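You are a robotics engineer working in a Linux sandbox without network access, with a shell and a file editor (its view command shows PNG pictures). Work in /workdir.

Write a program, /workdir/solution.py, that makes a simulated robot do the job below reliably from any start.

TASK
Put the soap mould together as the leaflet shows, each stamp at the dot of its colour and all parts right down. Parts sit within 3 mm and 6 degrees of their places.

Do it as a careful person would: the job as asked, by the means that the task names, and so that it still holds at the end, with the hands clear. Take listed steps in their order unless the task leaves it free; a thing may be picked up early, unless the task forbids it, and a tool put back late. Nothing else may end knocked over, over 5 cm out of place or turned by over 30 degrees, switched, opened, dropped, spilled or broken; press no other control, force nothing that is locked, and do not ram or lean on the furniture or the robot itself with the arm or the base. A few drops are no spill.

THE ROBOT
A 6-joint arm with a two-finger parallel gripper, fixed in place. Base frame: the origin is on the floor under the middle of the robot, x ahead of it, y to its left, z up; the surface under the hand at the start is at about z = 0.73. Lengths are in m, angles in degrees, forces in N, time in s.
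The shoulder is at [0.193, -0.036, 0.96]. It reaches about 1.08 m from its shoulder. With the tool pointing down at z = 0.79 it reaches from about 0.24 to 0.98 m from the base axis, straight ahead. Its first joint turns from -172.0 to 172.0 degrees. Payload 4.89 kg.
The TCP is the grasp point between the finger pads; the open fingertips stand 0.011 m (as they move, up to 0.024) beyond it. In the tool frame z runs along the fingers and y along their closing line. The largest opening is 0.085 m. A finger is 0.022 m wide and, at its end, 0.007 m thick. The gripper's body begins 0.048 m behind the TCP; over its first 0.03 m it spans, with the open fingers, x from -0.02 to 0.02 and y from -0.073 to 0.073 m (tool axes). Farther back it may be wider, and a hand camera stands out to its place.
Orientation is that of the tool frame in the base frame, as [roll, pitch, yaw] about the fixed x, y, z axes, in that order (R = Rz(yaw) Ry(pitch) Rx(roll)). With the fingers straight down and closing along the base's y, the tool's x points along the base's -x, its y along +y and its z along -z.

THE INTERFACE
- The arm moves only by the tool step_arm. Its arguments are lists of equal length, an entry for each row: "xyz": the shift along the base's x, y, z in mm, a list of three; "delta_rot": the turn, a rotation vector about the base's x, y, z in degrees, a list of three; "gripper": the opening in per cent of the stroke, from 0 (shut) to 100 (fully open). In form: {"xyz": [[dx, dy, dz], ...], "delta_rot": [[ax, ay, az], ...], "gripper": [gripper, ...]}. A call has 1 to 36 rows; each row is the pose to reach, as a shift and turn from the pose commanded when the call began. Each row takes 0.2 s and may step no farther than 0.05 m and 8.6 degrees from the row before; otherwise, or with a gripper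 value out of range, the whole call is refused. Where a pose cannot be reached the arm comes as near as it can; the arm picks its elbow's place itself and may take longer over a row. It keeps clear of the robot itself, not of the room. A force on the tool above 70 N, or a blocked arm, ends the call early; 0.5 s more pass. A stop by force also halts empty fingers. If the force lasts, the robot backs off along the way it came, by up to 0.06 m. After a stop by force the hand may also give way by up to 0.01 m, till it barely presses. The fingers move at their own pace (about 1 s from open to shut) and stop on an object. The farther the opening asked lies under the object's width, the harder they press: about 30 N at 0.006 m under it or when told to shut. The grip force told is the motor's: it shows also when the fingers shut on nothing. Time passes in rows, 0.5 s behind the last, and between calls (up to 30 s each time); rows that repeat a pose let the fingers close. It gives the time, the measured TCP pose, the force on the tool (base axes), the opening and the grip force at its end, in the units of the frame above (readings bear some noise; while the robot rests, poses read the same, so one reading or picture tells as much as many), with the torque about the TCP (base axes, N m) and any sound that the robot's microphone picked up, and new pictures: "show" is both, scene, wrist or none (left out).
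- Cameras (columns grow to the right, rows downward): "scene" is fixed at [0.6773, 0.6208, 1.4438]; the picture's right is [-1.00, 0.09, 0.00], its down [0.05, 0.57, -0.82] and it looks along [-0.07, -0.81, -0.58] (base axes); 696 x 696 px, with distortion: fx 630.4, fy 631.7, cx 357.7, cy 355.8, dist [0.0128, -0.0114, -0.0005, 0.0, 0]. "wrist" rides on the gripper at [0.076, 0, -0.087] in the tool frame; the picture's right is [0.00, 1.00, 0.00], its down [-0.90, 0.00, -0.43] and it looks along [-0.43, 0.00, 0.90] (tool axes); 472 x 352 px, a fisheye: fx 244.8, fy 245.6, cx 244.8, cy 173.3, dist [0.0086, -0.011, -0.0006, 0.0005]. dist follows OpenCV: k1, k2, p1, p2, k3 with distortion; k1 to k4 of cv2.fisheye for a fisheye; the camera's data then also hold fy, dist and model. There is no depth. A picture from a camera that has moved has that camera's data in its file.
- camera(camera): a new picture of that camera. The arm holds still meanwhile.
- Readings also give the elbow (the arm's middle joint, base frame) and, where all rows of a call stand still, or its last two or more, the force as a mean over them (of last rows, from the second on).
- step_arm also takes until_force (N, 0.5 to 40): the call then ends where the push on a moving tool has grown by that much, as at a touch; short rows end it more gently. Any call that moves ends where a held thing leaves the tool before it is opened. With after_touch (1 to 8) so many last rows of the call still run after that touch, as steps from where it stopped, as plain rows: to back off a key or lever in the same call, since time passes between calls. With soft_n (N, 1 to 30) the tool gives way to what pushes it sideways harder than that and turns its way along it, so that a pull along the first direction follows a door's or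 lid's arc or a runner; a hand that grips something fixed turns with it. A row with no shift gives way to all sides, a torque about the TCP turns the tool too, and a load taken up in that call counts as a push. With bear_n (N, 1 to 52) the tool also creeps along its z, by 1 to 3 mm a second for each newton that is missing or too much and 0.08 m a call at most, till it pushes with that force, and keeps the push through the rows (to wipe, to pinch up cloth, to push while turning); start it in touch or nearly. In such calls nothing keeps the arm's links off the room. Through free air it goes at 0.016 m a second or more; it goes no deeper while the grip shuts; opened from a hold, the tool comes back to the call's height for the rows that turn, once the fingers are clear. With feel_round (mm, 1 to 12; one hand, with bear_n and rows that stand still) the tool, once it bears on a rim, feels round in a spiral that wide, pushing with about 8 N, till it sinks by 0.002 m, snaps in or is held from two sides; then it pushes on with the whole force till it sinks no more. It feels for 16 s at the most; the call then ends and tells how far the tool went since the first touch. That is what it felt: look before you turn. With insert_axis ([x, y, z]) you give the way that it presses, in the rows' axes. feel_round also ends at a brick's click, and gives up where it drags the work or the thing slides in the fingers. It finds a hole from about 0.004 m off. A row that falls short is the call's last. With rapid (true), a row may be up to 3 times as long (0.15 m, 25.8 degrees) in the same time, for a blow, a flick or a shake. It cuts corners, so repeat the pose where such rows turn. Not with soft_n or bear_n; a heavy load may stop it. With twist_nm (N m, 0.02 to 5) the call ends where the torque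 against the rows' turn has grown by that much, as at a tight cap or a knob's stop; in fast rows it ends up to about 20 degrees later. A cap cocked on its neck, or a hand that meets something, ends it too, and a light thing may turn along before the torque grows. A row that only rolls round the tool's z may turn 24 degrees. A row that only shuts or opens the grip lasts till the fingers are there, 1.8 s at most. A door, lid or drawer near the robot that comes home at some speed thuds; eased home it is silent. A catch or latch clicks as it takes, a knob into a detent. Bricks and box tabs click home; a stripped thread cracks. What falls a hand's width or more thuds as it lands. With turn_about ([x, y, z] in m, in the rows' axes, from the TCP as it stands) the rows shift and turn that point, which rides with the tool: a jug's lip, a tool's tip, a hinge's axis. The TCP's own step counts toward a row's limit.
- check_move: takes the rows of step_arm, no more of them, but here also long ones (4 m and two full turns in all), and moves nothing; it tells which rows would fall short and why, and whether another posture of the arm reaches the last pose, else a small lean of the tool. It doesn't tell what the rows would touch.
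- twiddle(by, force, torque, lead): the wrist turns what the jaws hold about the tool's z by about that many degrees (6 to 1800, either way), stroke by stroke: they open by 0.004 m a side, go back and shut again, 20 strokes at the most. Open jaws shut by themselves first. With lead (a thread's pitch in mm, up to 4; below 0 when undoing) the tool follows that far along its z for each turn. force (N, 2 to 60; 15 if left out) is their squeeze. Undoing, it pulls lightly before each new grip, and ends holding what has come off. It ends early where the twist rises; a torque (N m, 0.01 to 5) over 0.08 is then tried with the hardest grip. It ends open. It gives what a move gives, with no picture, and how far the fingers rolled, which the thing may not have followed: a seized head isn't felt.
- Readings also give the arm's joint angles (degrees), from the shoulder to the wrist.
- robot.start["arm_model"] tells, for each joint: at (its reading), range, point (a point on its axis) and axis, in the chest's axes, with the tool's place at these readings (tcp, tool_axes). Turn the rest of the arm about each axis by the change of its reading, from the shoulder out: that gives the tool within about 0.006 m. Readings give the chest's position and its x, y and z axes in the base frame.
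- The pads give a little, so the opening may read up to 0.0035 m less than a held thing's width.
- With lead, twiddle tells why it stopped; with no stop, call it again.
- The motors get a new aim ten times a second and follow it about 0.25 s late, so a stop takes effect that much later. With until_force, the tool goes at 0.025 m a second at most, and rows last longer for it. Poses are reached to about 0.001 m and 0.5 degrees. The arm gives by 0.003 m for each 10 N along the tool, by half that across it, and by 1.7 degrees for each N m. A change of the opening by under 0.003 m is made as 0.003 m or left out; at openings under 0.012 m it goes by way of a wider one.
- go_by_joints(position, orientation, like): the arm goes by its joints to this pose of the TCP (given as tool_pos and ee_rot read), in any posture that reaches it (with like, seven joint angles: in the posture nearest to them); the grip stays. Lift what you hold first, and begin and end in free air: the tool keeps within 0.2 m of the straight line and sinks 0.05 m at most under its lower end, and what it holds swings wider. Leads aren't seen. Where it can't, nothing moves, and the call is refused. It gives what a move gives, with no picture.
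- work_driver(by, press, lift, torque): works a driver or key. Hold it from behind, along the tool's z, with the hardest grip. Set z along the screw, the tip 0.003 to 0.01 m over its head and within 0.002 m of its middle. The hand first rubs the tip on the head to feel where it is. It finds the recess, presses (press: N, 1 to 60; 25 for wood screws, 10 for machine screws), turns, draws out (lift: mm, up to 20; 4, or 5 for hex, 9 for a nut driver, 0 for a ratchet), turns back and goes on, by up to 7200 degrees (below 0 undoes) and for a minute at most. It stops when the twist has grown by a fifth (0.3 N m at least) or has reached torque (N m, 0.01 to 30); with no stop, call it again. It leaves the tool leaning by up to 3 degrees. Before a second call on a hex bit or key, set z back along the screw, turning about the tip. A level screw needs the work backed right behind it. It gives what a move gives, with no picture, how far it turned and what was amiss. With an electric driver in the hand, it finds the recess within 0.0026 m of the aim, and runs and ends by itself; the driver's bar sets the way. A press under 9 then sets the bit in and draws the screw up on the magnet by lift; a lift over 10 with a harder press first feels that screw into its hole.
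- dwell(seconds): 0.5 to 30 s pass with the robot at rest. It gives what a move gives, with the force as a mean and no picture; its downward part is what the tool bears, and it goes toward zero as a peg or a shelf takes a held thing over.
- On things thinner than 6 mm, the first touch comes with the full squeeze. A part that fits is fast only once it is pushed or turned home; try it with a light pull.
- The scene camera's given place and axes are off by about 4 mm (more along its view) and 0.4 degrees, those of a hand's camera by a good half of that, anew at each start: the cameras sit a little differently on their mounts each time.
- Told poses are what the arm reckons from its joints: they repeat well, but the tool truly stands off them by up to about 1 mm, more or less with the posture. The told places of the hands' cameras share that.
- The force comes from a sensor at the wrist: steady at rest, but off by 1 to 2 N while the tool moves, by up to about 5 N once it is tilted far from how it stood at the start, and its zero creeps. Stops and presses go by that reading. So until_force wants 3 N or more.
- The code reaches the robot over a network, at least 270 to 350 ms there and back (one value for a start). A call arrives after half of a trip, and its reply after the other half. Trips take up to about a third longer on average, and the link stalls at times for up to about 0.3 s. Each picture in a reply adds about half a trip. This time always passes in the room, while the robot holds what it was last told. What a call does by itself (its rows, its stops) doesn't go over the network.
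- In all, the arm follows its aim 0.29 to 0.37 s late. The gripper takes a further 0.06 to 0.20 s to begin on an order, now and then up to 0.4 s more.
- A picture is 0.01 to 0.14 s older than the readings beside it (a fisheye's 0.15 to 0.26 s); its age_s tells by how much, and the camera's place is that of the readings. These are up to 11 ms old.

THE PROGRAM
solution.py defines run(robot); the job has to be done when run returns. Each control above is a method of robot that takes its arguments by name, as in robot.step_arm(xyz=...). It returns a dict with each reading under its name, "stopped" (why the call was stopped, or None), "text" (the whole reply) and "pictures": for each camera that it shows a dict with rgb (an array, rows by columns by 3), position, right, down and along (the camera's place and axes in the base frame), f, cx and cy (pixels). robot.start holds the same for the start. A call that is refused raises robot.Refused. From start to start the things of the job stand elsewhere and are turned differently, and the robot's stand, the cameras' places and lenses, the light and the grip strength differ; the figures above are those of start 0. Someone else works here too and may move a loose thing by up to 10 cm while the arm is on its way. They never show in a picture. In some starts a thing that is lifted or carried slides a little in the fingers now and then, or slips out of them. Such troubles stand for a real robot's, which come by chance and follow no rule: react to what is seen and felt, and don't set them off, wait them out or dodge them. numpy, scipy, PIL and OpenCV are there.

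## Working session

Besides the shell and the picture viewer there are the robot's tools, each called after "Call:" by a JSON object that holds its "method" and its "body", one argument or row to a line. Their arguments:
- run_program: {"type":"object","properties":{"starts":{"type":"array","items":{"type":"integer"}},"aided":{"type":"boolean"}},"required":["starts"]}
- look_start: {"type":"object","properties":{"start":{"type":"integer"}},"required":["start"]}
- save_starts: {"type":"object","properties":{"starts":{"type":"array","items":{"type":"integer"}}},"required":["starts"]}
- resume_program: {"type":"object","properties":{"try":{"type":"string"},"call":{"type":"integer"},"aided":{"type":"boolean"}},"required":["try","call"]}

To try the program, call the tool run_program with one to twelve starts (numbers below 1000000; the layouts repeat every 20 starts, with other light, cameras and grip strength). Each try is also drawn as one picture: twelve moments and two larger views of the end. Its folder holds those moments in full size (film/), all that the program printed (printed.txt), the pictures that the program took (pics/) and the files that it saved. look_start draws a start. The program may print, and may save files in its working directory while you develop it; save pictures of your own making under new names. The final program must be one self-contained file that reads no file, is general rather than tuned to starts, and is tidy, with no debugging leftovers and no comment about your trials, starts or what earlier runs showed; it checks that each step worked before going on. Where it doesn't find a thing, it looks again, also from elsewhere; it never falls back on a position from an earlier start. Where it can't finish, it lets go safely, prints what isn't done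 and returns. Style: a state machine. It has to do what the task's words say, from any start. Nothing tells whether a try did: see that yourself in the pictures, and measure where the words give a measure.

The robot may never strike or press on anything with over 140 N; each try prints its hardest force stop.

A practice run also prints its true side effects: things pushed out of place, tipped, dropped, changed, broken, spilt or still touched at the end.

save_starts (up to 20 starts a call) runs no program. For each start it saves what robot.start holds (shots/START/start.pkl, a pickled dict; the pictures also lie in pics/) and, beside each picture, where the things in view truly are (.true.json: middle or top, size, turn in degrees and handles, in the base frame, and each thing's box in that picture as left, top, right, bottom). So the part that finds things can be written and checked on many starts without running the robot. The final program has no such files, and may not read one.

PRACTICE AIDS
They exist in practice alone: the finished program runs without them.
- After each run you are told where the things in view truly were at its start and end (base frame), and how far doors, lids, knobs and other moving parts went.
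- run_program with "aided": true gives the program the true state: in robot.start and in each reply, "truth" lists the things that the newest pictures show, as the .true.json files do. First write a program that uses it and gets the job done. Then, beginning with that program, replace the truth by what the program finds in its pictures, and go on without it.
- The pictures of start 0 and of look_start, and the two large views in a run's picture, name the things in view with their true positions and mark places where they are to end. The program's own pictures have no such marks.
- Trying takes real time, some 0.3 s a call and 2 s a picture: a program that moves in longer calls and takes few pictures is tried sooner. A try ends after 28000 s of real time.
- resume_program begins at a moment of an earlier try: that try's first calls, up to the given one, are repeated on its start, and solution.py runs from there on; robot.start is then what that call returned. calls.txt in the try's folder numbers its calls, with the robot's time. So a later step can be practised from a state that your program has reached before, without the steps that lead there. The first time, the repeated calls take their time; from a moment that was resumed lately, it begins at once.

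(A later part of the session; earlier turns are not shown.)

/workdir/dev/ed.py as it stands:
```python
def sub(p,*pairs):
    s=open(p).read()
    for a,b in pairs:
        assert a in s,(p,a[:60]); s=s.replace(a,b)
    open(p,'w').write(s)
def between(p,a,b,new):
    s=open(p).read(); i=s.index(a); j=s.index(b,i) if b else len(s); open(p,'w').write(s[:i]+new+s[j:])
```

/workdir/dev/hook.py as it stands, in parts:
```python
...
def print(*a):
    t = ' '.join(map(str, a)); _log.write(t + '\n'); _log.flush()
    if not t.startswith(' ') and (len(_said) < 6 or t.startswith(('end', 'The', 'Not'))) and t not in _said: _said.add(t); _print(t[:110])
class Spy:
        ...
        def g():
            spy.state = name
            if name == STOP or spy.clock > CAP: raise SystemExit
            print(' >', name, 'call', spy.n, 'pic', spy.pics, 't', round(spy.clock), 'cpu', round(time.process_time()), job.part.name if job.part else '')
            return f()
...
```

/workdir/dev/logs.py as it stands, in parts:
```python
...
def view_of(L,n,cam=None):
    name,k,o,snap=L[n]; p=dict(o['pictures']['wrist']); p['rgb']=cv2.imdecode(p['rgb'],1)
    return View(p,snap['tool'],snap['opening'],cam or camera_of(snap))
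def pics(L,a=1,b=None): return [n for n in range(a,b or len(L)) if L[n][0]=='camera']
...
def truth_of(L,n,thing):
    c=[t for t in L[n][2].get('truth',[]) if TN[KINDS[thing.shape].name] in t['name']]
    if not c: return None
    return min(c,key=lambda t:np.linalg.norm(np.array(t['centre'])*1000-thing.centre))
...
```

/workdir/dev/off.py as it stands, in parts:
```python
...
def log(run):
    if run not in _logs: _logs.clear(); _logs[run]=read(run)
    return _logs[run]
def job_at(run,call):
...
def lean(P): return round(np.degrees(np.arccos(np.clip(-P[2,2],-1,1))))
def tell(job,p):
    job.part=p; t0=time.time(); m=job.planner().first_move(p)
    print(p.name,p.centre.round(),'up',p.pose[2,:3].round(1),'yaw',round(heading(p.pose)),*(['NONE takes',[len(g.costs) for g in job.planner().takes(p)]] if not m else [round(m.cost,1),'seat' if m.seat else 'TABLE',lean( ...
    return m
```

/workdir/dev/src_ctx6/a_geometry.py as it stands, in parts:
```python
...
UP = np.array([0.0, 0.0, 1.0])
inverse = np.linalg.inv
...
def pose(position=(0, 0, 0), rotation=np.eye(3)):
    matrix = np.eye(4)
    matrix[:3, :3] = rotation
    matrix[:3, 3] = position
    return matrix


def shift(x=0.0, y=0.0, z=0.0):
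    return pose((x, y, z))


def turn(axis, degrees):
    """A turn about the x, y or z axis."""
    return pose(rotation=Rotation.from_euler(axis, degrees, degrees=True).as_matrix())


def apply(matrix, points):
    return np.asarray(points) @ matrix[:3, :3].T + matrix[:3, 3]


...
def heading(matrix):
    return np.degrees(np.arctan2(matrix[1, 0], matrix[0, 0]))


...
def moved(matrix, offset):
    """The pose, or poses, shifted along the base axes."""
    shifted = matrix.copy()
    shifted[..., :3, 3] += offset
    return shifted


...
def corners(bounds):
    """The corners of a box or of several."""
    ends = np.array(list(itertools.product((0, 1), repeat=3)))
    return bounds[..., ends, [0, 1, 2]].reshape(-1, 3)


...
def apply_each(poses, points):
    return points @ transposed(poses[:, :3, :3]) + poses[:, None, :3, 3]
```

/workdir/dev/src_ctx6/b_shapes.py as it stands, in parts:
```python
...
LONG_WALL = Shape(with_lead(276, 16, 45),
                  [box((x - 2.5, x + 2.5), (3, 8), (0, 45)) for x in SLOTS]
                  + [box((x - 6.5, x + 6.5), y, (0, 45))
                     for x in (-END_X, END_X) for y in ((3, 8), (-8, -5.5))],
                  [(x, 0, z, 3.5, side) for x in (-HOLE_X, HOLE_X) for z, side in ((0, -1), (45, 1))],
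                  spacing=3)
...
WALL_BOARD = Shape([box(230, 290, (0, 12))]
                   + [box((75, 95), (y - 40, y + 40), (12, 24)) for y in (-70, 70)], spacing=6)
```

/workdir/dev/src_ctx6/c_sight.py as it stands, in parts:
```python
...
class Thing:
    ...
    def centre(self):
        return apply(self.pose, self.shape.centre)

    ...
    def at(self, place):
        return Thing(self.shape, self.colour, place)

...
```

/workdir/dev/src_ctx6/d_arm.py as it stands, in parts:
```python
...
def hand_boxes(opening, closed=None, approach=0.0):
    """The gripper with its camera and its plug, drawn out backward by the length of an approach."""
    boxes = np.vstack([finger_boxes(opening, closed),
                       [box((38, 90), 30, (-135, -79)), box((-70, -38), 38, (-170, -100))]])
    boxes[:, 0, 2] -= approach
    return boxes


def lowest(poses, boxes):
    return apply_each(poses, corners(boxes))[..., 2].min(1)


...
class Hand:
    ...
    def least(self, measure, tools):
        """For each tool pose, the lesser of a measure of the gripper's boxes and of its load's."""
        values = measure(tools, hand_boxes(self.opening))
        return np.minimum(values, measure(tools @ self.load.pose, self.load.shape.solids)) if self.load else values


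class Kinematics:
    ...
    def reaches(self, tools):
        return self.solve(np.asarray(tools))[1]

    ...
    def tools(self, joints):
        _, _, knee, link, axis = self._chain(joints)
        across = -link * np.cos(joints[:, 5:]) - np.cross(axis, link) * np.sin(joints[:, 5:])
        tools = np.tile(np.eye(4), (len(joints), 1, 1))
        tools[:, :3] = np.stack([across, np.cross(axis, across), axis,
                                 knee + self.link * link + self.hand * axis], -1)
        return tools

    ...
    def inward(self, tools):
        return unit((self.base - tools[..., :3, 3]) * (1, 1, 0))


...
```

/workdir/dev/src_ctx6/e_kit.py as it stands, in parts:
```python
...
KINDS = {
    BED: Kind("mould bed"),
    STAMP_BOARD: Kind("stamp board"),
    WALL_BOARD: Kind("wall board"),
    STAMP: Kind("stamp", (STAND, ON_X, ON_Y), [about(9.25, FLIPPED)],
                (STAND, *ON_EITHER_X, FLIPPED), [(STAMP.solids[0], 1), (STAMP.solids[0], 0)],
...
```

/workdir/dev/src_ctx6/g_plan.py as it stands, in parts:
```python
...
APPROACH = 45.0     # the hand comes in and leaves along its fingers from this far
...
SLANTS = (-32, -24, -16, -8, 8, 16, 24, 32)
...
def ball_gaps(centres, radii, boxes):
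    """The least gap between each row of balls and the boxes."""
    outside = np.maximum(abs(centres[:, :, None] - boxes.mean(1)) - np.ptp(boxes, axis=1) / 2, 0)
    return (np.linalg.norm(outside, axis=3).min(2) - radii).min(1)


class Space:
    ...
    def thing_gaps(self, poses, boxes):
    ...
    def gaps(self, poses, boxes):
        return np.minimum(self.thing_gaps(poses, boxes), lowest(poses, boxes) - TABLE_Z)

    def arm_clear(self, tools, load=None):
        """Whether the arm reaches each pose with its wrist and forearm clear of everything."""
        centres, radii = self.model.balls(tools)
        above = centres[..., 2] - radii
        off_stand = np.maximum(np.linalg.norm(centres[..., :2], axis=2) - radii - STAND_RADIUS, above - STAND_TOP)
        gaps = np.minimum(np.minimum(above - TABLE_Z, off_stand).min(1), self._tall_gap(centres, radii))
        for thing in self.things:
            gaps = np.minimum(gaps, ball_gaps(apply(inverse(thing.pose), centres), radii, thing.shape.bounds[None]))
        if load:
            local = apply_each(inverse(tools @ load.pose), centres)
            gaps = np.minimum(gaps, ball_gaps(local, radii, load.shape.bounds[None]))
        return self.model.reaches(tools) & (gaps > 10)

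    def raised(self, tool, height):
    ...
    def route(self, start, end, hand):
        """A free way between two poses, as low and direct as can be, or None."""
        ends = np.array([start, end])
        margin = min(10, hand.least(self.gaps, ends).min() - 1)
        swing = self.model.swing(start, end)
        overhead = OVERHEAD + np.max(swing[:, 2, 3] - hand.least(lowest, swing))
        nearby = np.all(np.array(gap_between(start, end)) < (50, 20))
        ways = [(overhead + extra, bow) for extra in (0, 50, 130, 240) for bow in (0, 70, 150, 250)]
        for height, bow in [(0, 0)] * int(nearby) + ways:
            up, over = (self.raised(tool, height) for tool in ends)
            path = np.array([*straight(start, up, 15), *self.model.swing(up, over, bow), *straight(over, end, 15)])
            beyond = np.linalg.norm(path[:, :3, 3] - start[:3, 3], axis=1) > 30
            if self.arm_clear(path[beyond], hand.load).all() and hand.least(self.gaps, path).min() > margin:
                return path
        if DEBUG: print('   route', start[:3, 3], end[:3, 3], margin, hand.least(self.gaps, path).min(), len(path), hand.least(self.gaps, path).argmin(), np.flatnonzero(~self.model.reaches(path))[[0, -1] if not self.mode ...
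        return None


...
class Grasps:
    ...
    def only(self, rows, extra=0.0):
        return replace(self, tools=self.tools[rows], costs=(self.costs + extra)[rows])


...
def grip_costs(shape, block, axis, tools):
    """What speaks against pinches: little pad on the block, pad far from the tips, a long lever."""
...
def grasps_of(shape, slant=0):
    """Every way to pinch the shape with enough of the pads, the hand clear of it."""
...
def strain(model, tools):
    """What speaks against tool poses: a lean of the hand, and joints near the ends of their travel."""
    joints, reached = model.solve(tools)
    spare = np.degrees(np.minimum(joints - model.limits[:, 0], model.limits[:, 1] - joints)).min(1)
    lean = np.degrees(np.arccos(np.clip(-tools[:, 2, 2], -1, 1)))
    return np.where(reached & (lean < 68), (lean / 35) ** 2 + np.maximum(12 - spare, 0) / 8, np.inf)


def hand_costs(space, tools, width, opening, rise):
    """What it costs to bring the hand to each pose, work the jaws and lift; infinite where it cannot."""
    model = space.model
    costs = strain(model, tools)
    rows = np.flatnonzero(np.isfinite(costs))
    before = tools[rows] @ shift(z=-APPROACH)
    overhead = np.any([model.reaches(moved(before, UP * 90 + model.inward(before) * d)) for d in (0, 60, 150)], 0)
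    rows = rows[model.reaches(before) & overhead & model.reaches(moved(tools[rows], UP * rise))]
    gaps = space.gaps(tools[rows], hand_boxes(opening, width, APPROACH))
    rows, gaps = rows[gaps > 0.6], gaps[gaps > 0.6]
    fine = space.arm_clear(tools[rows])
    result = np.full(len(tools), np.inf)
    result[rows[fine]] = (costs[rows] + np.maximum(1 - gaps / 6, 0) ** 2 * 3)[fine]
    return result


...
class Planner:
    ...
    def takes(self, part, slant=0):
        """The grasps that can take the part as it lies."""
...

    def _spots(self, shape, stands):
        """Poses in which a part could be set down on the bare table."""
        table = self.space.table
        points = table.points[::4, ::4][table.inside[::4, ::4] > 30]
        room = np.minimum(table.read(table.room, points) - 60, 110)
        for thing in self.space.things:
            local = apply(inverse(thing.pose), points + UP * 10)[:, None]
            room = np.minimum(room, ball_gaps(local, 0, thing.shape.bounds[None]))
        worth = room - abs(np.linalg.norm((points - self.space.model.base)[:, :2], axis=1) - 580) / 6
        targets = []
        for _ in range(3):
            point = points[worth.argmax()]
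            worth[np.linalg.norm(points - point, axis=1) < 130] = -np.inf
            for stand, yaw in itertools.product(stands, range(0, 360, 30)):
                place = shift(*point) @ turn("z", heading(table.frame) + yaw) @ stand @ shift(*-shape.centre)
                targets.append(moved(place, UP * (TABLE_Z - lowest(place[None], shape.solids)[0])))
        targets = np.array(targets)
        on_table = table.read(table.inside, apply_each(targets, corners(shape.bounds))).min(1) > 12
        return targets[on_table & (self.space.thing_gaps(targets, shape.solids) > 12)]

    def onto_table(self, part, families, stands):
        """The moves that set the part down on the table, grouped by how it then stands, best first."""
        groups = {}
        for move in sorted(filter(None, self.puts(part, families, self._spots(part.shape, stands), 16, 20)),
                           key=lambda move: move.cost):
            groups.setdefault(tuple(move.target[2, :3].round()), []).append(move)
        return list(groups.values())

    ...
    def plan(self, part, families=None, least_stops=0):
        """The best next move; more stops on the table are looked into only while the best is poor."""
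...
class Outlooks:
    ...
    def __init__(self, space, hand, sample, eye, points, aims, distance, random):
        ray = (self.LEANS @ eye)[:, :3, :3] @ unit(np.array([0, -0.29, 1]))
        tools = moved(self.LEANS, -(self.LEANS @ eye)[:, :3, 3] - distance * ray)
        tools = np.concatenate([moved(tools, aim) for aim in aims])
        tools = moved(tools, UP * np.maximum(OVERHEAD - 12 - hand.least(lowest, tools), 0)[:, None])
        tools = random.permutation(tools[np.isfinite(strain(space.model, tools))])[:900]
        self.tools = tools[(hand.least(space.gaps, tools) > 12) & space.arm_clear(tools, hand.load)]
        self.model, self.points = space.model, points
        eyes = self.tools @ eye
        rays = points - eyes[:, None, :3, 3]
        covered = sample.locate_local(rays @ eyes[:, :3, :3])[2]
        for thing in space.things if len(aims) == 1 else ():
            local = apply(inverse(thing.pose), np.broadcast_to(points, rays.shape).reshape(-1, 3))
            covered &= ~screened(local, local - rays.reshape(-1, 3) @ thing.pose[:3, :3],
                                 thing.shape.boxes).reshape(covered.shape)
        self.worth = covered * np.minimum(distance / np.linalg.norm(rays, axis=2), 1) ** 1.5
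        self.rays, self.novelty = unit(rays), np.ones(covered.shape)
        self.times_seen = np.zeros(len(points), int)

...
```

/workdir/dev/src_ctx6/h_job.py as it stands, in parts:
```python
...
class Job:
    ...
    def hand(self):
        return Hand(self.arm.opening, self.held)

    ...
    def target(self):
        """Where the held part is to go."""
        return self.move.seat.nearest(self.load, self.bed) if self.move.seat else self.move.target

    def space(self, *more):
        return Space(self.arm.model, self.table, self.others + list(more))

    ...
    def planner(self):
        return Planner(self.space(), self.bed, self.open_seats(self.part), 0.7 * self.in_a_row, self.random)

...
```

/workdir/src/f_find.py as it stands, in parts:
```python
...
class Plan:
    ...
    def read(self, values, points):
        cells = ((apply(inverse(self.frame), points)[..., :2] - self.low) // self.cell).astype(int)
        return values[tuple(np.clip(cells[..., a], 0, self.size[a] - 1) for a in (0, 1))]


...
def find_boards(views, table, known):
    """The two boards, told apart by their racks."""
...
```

```bash
cd /workdir && cat > /tmp/b.py <<'E'
exec(open('dev/off.py').read())
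j=job_at('015_start46',378); p=j.part; sp=j.space(); m=sp.model
print(p.pose.round(2)); print([ (b.name,(inverse(b.pose)@p.pose).round(2)) for b in j.boards if b.shape is WALL_BOARD]); print([(t.name,t.centre.round()) for t in j.others if np.linalg.norm(t.centre-p.centre)<260])
print(truth_of(log('015_start46'),372,p))
for slant in (0,-8,8,-16,16):
  for f in grasps_of(LONG_WALL,slant):
    T=p.pose@f.tools; ok=np.isfinite(strain(m,T))&(abs(T[:,2,1])<.75); T=T[ok]; G=f.tools[ok]
    before=T@shift(z=-APPROACH); o=np.any([m.reaches(moved(before,UP*90+m.inward(before)*d)) for d in (0,60,150)],0)&m.reaches(before)&m.reaches(moved(T,UP*20))
    if not o.any(): print(slant,f.width,len(T),0); continue
    B=hand_boxes(f.width+6,f.width,APPROACH); g=sp.gaps(T[o],B); i=g.argmax()
    print(slant,f.width,len(T),o.sum(),'best gap',np.sort(g)[-3:],G[o][i,:3,3].round(),lean(T[o][i]),'table',(lowest(T[o],B)-730)[i].round(1),f.costs[ok][o][i].round(1))
E
python3 /tmp/b.py
```

```text
[[  -0.44    0.1     0.89 1029.68]
 [   0.9     0.09    0.43    0.55]
 [  -0.03    0.99   -0.13  748.04]
 [   0.      0.      0.      1.  ]]
[('wall board', array([[  -0.23,   -0.13,   -0.96, -135.7 ],
       [  -0.97,   -0.  ,    0.23,   -7.3 ],
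       [  -0.03,    0.99,   -0.13,   18.04],
       [   0.  ,    0.  ,    0.  ,    1.  ]]))]
[('wall board', array([930., -91., 742.])), ('short wall', array([ 907., -142.,  761.])), ('yoke', array([ 922., -205.,  752.]))]
{'name': 'long mould wall', 'centre': [1.05, 0.01, 0.745], 'size': [0.276, 0.016, 0.045], 'yaw': 116.0, 'tilt': 97, 'foot_top_z': [0.73, 0.759]}
0 16.0 0 0
0 45.0 0 0
-8 16.0 0 0
-8 45.0 114 114 best gap [13.4  14.09 14.23] [94. 27. 21.] 32 table 14.2 35.2
8 16.0 0 0
8 45.0 114 114 best gap [13.42 14.09 14.23] [94. 27. 21.] 32 table 14.2 35.2
-16 16.0 0 0
-16 45.0 177 174 best gap [10.35 11.22 12.08] [43. 23. 19.] 47 table 12.1 22.7
16 16.0 0 0
16 45.0 198 195 best gap [12.08 12.55 13.41] [74. 21. 19.] 61 table 13.4 14.3
```

```bash
cd /workdir && cat > /tmp/b.py <<'E'
exec(open('dev/off.py').read())
j=job_at('015_start46',378); p=j.part; pl=j.planner()
stand = max(KINDS[p.shape].stands, key=lambda stand: stand[2, :3] @ p.pose[2, :3]); print(stand[2,:3])
fam=[g.only(slice(None),abs(s)/10) for s in SLANTS for g in pl.takes(p,s)]
print([(g.slant,len(g.costs),g.costs.min().round(1)) for g in fam])
G=pl.onto_table(p,fam,[stand]); print([len(g) for g in G])
for mv in sum(G,[])[:8]:
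    l=pl.plan(p.at(mv.target)); print(round(mv.cost,1),mv.slant,mv.target[:3,3].round(),heading(mv.target).round(),l and l.cost)
print(len(pl._spots(p.shape,[stand])))
E
python3 /tmp/b.py
```

```text
[0. 1. 0.]
[(-24, 5, np.float64(21.5)), (-24, 10, np.float64(15.8)), (-16, 55, np.float64(8.7)), (-16, 49, np.float64(8.9)), (-8, 52, np.float64(7.3)), (-8, 41, np.float64(8.6)), (8, 66, np.float64(7.3)), (8, 55, np.float64(8.6)), (16, 58, np.float64(8.7)), (16, 54, np.float64(8.9)), (24, 5, np.float64(21.5)), (24, 10, np.float64(15.8))]
[]
0
```

```bash
cd /workdir && cat > /tmp/b.py <<'E'
exec(open('dev/off.py').read())
j=job_at('015_start46',378); p=j.part; pl=j.planner(); table=j.table; self=pl
points = table.points[::4, ::4][table.inside[::4, ::4] > 30]
room = np.minimum(table.read(table.room, points) - 60, 110)
for thing in self.space.things:
    local = apply(inverse(thing.pose), points + UP * 10)[:, None]
    room = np.minimum(room, ball_gaps(local, 0, thing.shape.bounds[None]))
worth = room - abs(np.linalg.norm((points - self.space.model.base)[:, :2], axis=1) - 580) / 6
for _ in range(8):
    i=worth.argmax(); point=points[i]; print(point.round(),apply(inverse(table.frame),point).round(),room[i].round(),worth[i].round(),table.read(table.inside,point).round())
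    worth[np.linalg.norm(points - point, axis=1) < 130] = -np.inf
E
python3 /tmp/b.py
```

```text
[ 235. -590.  730.] [543. -93.   0.] 110.0 104.0 48.0
[ 600. -202.  730.] [  15. -165.    0.] 104.0 103.0 36.0
[ 712. -112.  730.] [-129. -165.    0.] 66.0 52.0 54.0
[999. 182. 730.] [-537. -213.    0.] 110.0 47.0 42.0
[ 367. -638.  730.] [471.  27.   0.] 68.0 46.0 108.0
[1089.   71.  730.] [-537.  -69.    0.] 110.0 35.0 55.0
[ 774. -494.  730.] [ 63. 171.   0.] 83.0 35.0 143.0
[ 670. -670.  730.] [255. 243.   0.] 88.0 33.0 157.0
```

```bash
cd /workdir && cat > /tmp/e.py <<'E'
exec(open('/workdir/dev/ed.py').read())
p='src/g_plan.py'
sub(p,('''    def arm_clear(self, tools, load=None):
        """Whether the arm reaches each pose with its wrist and forearm clear of everything."""
''','''    def arm_gaps(self, tools, load=None):
        """How far the wrist and forearm keep from everything at each pose; minus infinity where it is out of reach."""
'''),
('        return self.model.reaches(tools) & (gaps > 10)\n','        return np.where(self.model.reaches(tools), gaps, -np.inf)\n'),
('''        margin = min(10, hand.least(self.gaps, ends).min() - 1)
''','''        margin = min(10, hand.least(self.gaps, ends).min() - 1)
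        arm_margin = np.clip(self.arm_gaps(ends, hand.load).min() - 8, -12, 5)
'''),
('''            if self.arm_clear(path[beyond], hand.load).all() and hand.least(self.gaps, path).min() > margin:
''','''            if (np.all(self.arm_gaps(path[beyond], hand.load) > arm_margin)
                    and hand.least(self.gaps, path).min() > margin):
'''),
('np.flatnonzero(~self.arm_clear(path, hand.load))[:3]','np.flatnonzero(self.arm_gaps(path, hand.load) <= arm_margin)[:3]'),
('''    fine = space.arm_clear(tools[rows])
''','''    fine = np.minimum(space.arm_gaps(tools[rows]), space.arm_gaps(tools[rows] @ shift(z=-APPROACH))) > 10
'''),
('& space.arm_clear(tools, hand.load)]','& (space.arm_gaps(tools, hand.load) > 10)]'))
between(p,'    def _spots(self','    def onto_table','''    def _spots(self, shape, stands):
        """Poses in which a part could be set down on the bare table, at the roomiest places within easy reach."""
        table = self.space.table
        points = table.points[::3, ::3][table.inside[::3, ::3] > 30]
        room = np.minimum(table.read(table.room, points) - 60, table.read(table.inside, points)).clip(max=110)
        for thing in self.space.things:
            local = apply(inverse(thing.pose), points + UP * 10)[:, None]
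            room = np.minimum(room, ball_gaps(local, 0, thing.shape.bounds[None]))
        worth = room - abs(np.linalg.norm((points - self.space.model.base)[:, :2], axis=1) - 580) / 6
        lying = np.array([turn("z", heading(table.frame) + yaw) @ stand @ shift(*-shape.centre)
                          for stand in stands for yaw in range(0, 360, 30)])
        lying = moved(lying, -UP * lowest(lying, shape.solids)[:, None])
        spots = []
        while len(spots) < 3 and worth.max() > -20:
            point = points[worth.argmax()]
            targets = moved(lying, point)
            on_table = table.read(table.inside, apply_each(targets, corners(shape.bounds))).min(1) > 12
            targets = targets[on_table & (self.space.thing_gaps(targets, shape.solids) > 12)]
            worth[np.linalg.norm(points - point, axis=1) < (130 if len(targets) else 40)] = -np.inf
            spots += [targets] if len(targets) else []
        return np.concatenate(spots) if spots else lying[:0]

''')
E
python3 /tmp/e.py; grep -n arm_clear src/*.py dev/fake.py; cat > /tmp/b.py <<'E'
exec(open('dev/off.py').read())
j=job_at('015_start46',378); tell(j,j.part)
j=job_at('015_start39',566); tell(j,j.part)
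j=job_at('015_start39',596); tell(j,j.part)
j=job_at('015_start35',398); tell(j,j.part)
j=job_at('015_start37',596); L=log('015_start37'); j.boards=find_boards([view_of(L,n) for n in pics(L,597,622)],j.table,j.mould); tell(j,j.part)
E
python3 /tmp/b.py & python3 dev/t_plan.py 3 6 9 11 12 13 15 17 18 19; wait
```

```text
long wall [1050.   10.  745.] up [-0.   1.  -0.1] yaw 116 33.8 TABLE 61 60 grasp at [74. 17. 21.] w 45.0 slant 8 to [ 604. -217.  738.] [0. 1. 0.] 5.5s
yoke [1014. -238.  735.] up [-1.  -0.   0.1] yaw -53 22.8 TABLE 31 60 grasp at [-23.  -3.  27.] w 10.0 slant 0 to [ 547. -295.  777.] [ 0. -1.  0.] 27.0s
yoke [ 232. -596.  777.] up [ 0. -1. -0.] yaw -135 11.1 TABLE 30 60 grasp at [  0. -12.  33.] w 12.0 slant 0 to [ 296. -584.  730.] [0. 0. 1.] 2.8s
short wall [ 732. -182.  736.] up [-1.  0. -0.] yaw 56 14.4 TABLE 0 0 grasp at [-23.  -6.  20.] w 40.0 slant 0 to [ 654. -191.  736.] [-1.  0.  0.] 29.2s
short wall [ 711. -269.  736.] up [ 1. -0.  0.] yaw 91 14.8 TABLE 0 0 grasp at [18.  0. 20.] w 65.0 slant 0 to [ 520. -208.  736.] [1. 0. 0.] 11.7s
3 short wall [ 976. -297.  736.] up [-1.  0.  0.] 16.5 TABLE 15 15 grasp at [-24.  25.  20.] w 40.0 slant 0 to [-1.  0.  0.] 28.9s
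3 yoke [ 905. -401.  746.] up [0. 0. 1.] 8.1 TABLE 15 15 grasp at [ 0. 35. 43.] w 12.0 slant 0 to [0. 0. 1.] 2.0s
6 long wall [1050.   10.  745.] up [ 0.   1.  -0.1] 33.3 TABLE 59 60 grasp at [74. 17. 21.] w 45.0 slant 8 to [0. 1. 0.] 5.9s
6 short wall [1006. -263.  736.] up [-1.  0.  0.] 16.5 TABLE 45 45 grasp at [-20.  29.  20.] w 40.0 slant 0 to [0. 1. 0.] 25.2s
6 yoke [ 895. -366.  746.] up [0. 0. 1.] 14.2 TABLE 28 28 grasp at [ 7. 34. 43.] w 12.0 slant 24 to [0. 0. 1.] 3.5s
9 yoke [ 936. -311.  736.] up [-1.  0.  0.] 20.2 TABLE 30 60 grasp at [-23.   3.  27.] w 10.0 slant 0 to [0. 1. 0.] 23.6s
11 long wall [874. 174. 745.] up [ 0.   1.  -0.1] 12.8 TABLE 31 60 grasp at [11. 19. 22.] w 45.0 slant 0 to [1. 0. 0.] 2.5s
11 yoke [ 778. -260.  746.] up [0. 0. 1.] 6.2 TABLE 15 15 grasp at [ 0.  6. 43.] w 12.0 slant 0 to [0. 0. 1.] 1.8s
12 long wall [1015. -138.  745.] up [ 0.   1.  -0.1] 12.5 TABLE 45 45 grasp at [16. 16. 22.] w 45.0 slant 0 to [1. 0. 0.] 1.2s
12 short wall [ 828. -385.  742.] up [-1.  0.  0.] 14.8 TABLE 0 0 grasp at [-14.   0.  20.] w 65.0 slant 0 to [-1.  0.  0.] 9.0s
13 long wall [1032.   51.  738.] up [0. 1. 0.] 14.0 TABLE 45 45 grasp at [16. 20. 22.] w 45.0 slant 0 to [1. 0. 0.] 1.3s
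15 short wall [ 732. -183.  736.] up [-1.  0.  0.] 10.3 TABLE 30 60 grasp at [-17.   0.  33.] w 65.0 slant 0 to [0. 0. 1.] 6.6s
15 yoke [ 964. -291.  746.] up [0. 0. 1.] 11.2 TABLE 45 45 grasp at [ 0. 46. 38.] w 12.0 slant 0 to [0. 0. 1.] 2.1s
15 yoke [ 893. -394.  746.] up [0. 0. 1.] 10.4 TABLE 30 30 grasp at [ 0. 50. 44.] w 12.0 slant 0 to [0. 0. 1.] 2.1s
17 short wall [ 712. -269.  736.] up [-1.  0.  0.] 15.0 TABLE 0 0 grasp at [-18.   0.  16.] w 65.0 slant 0 to [-1.  0.  0.] 9.2s
17 yoke [ 761. -391.  746.] up [0. 0. 1.] 6.7 TABLE 15 15 grasp at [ 0. 16. 43.] w 12.0 slant 0 to [0. 0. 1.] 2.1s
18 long wall [1073.   15.  760.] up [0. 0. 1.] 9.8 TABLE 24 24 grasp at [-0. -7. 50.] w 16.0 slant -24 to [0. 0. 1.] 0.6s
18 short wall [1056. -266.  750.] up [0. 0. 1.] 7.4 TABLE 45 45 grasp at [  0. -37.  45.] w 12.0 slant 0 to [0. 0. 1.] 3.3s
19 yoke [1014. -239.  736.] up [-1.  0.  0.] NONE takes [] 0.3s
```

```bash
cd /workdir && grep -n "arm_gaps" src/*.py | wc -l; cat > /tmp/b.py <<'E'
exec(open('dev/off.py').read())
j=job_at('015_start46',378); p=j.part; pl=j.planner()
stand = max(KINDS[p.shape].stands, key=lambda stand: stand[2, :3] @ p.pose[2, :3])
fam=[g.only(slice(None),abs(s)/10) for s in SLANTS for g in pl.takes(p,s)]
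for g in fam[2:8]:
    i=g.costs.argmin(); T=p.pose@g.tools[i]; print(g.slant,g.opening,g.costs[i].round(1),g.tools[i,:3,3].round(),lean(T),'grip',grip_costs(LONG_WALL,LONG_WALL.bounds,2,g.tools[i:i+1]).round(1), 'tilt of y',T[2,1].round(2))
for mv in sum(pl.onto_table(p,fam,[stand]),[])[:6]:
    l=pl.plan(p.at(mv.target)); print(round(mv.cost,1),mv.slant,mv.grasp[:3,3].round(),lean(p.pose@mv.grasp),mv.target[:3,3].round(),heading(mv.target).round(),l and l.cost)
E
python3 /tmp/b.py
```

```text
6
-16 70.6 8.7 [61. 19. 19.] 19 grip [5.5] tilt of y 0.14
-16 60.599999999999994 8.9 [33. 17. 19.] 19 grip [3.] tilt of y 0.14
-8 65.8 7.3 [66. 17. 21.] 32 grip [4.1] tilt of y -0.01
-8 55.8 8.6 [43. 15. 21.] 46 grip [3.3] tilt of y -0.03
8 65.8 7.3 [66. 17. 21.] 32 grip [4.1] tilt of y 0.01
8 55.8 8.6 [43. 15. 21.] 46 grip [3.3] tilt of y 0.03
15.5 8 [74. 17. 21.] 61 [ 604. -217.  738.] 39.0 13.278280718219595
15.7 -8 [94. 23. 21.] 32 [ 342. -643.  738.] 129.0 13.355473569398619
15.7 -8 [94. 23. 21.] 32 [ 632. -251.  738.] -141.0 13.278280718219595
16.6 -8 [94. 23. 21.] 32 [ 660. -658.  738.] 39.0 16.053072477584497
```

```bash
cd /workdir && ls && wc -l src/*
```

```text
__pycache__
dev
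fake
pics
runs
shots
solution.py
src
start0
    97 src/a_geometry.py
   171 src/b_shapes.py
   307 src/c_sight.py
   191 src/d_arm.py
   104 src/e_kit.py
   289 src/f_find.py
   366 src/g_plan.py
   578 src/h_job.py
  2103 total
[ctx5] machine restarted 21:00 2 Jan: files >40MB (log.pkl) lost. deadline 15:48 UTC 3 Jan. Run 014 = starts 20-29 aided
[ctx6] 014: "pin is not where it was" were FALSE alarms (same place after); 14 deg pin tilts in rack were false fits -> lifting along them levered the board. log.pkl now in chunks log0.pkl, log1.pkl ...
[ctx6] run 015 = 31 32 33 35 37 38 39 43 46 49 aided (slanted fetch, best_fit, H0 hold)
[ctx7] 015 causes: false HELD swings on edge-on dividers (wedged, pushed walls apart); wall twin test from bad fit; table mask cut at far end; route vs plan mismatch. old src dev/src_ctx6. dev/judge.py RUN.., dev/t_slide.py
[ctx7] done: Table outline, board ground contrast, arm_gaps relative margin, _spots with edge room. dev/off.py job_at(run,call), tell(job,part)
```

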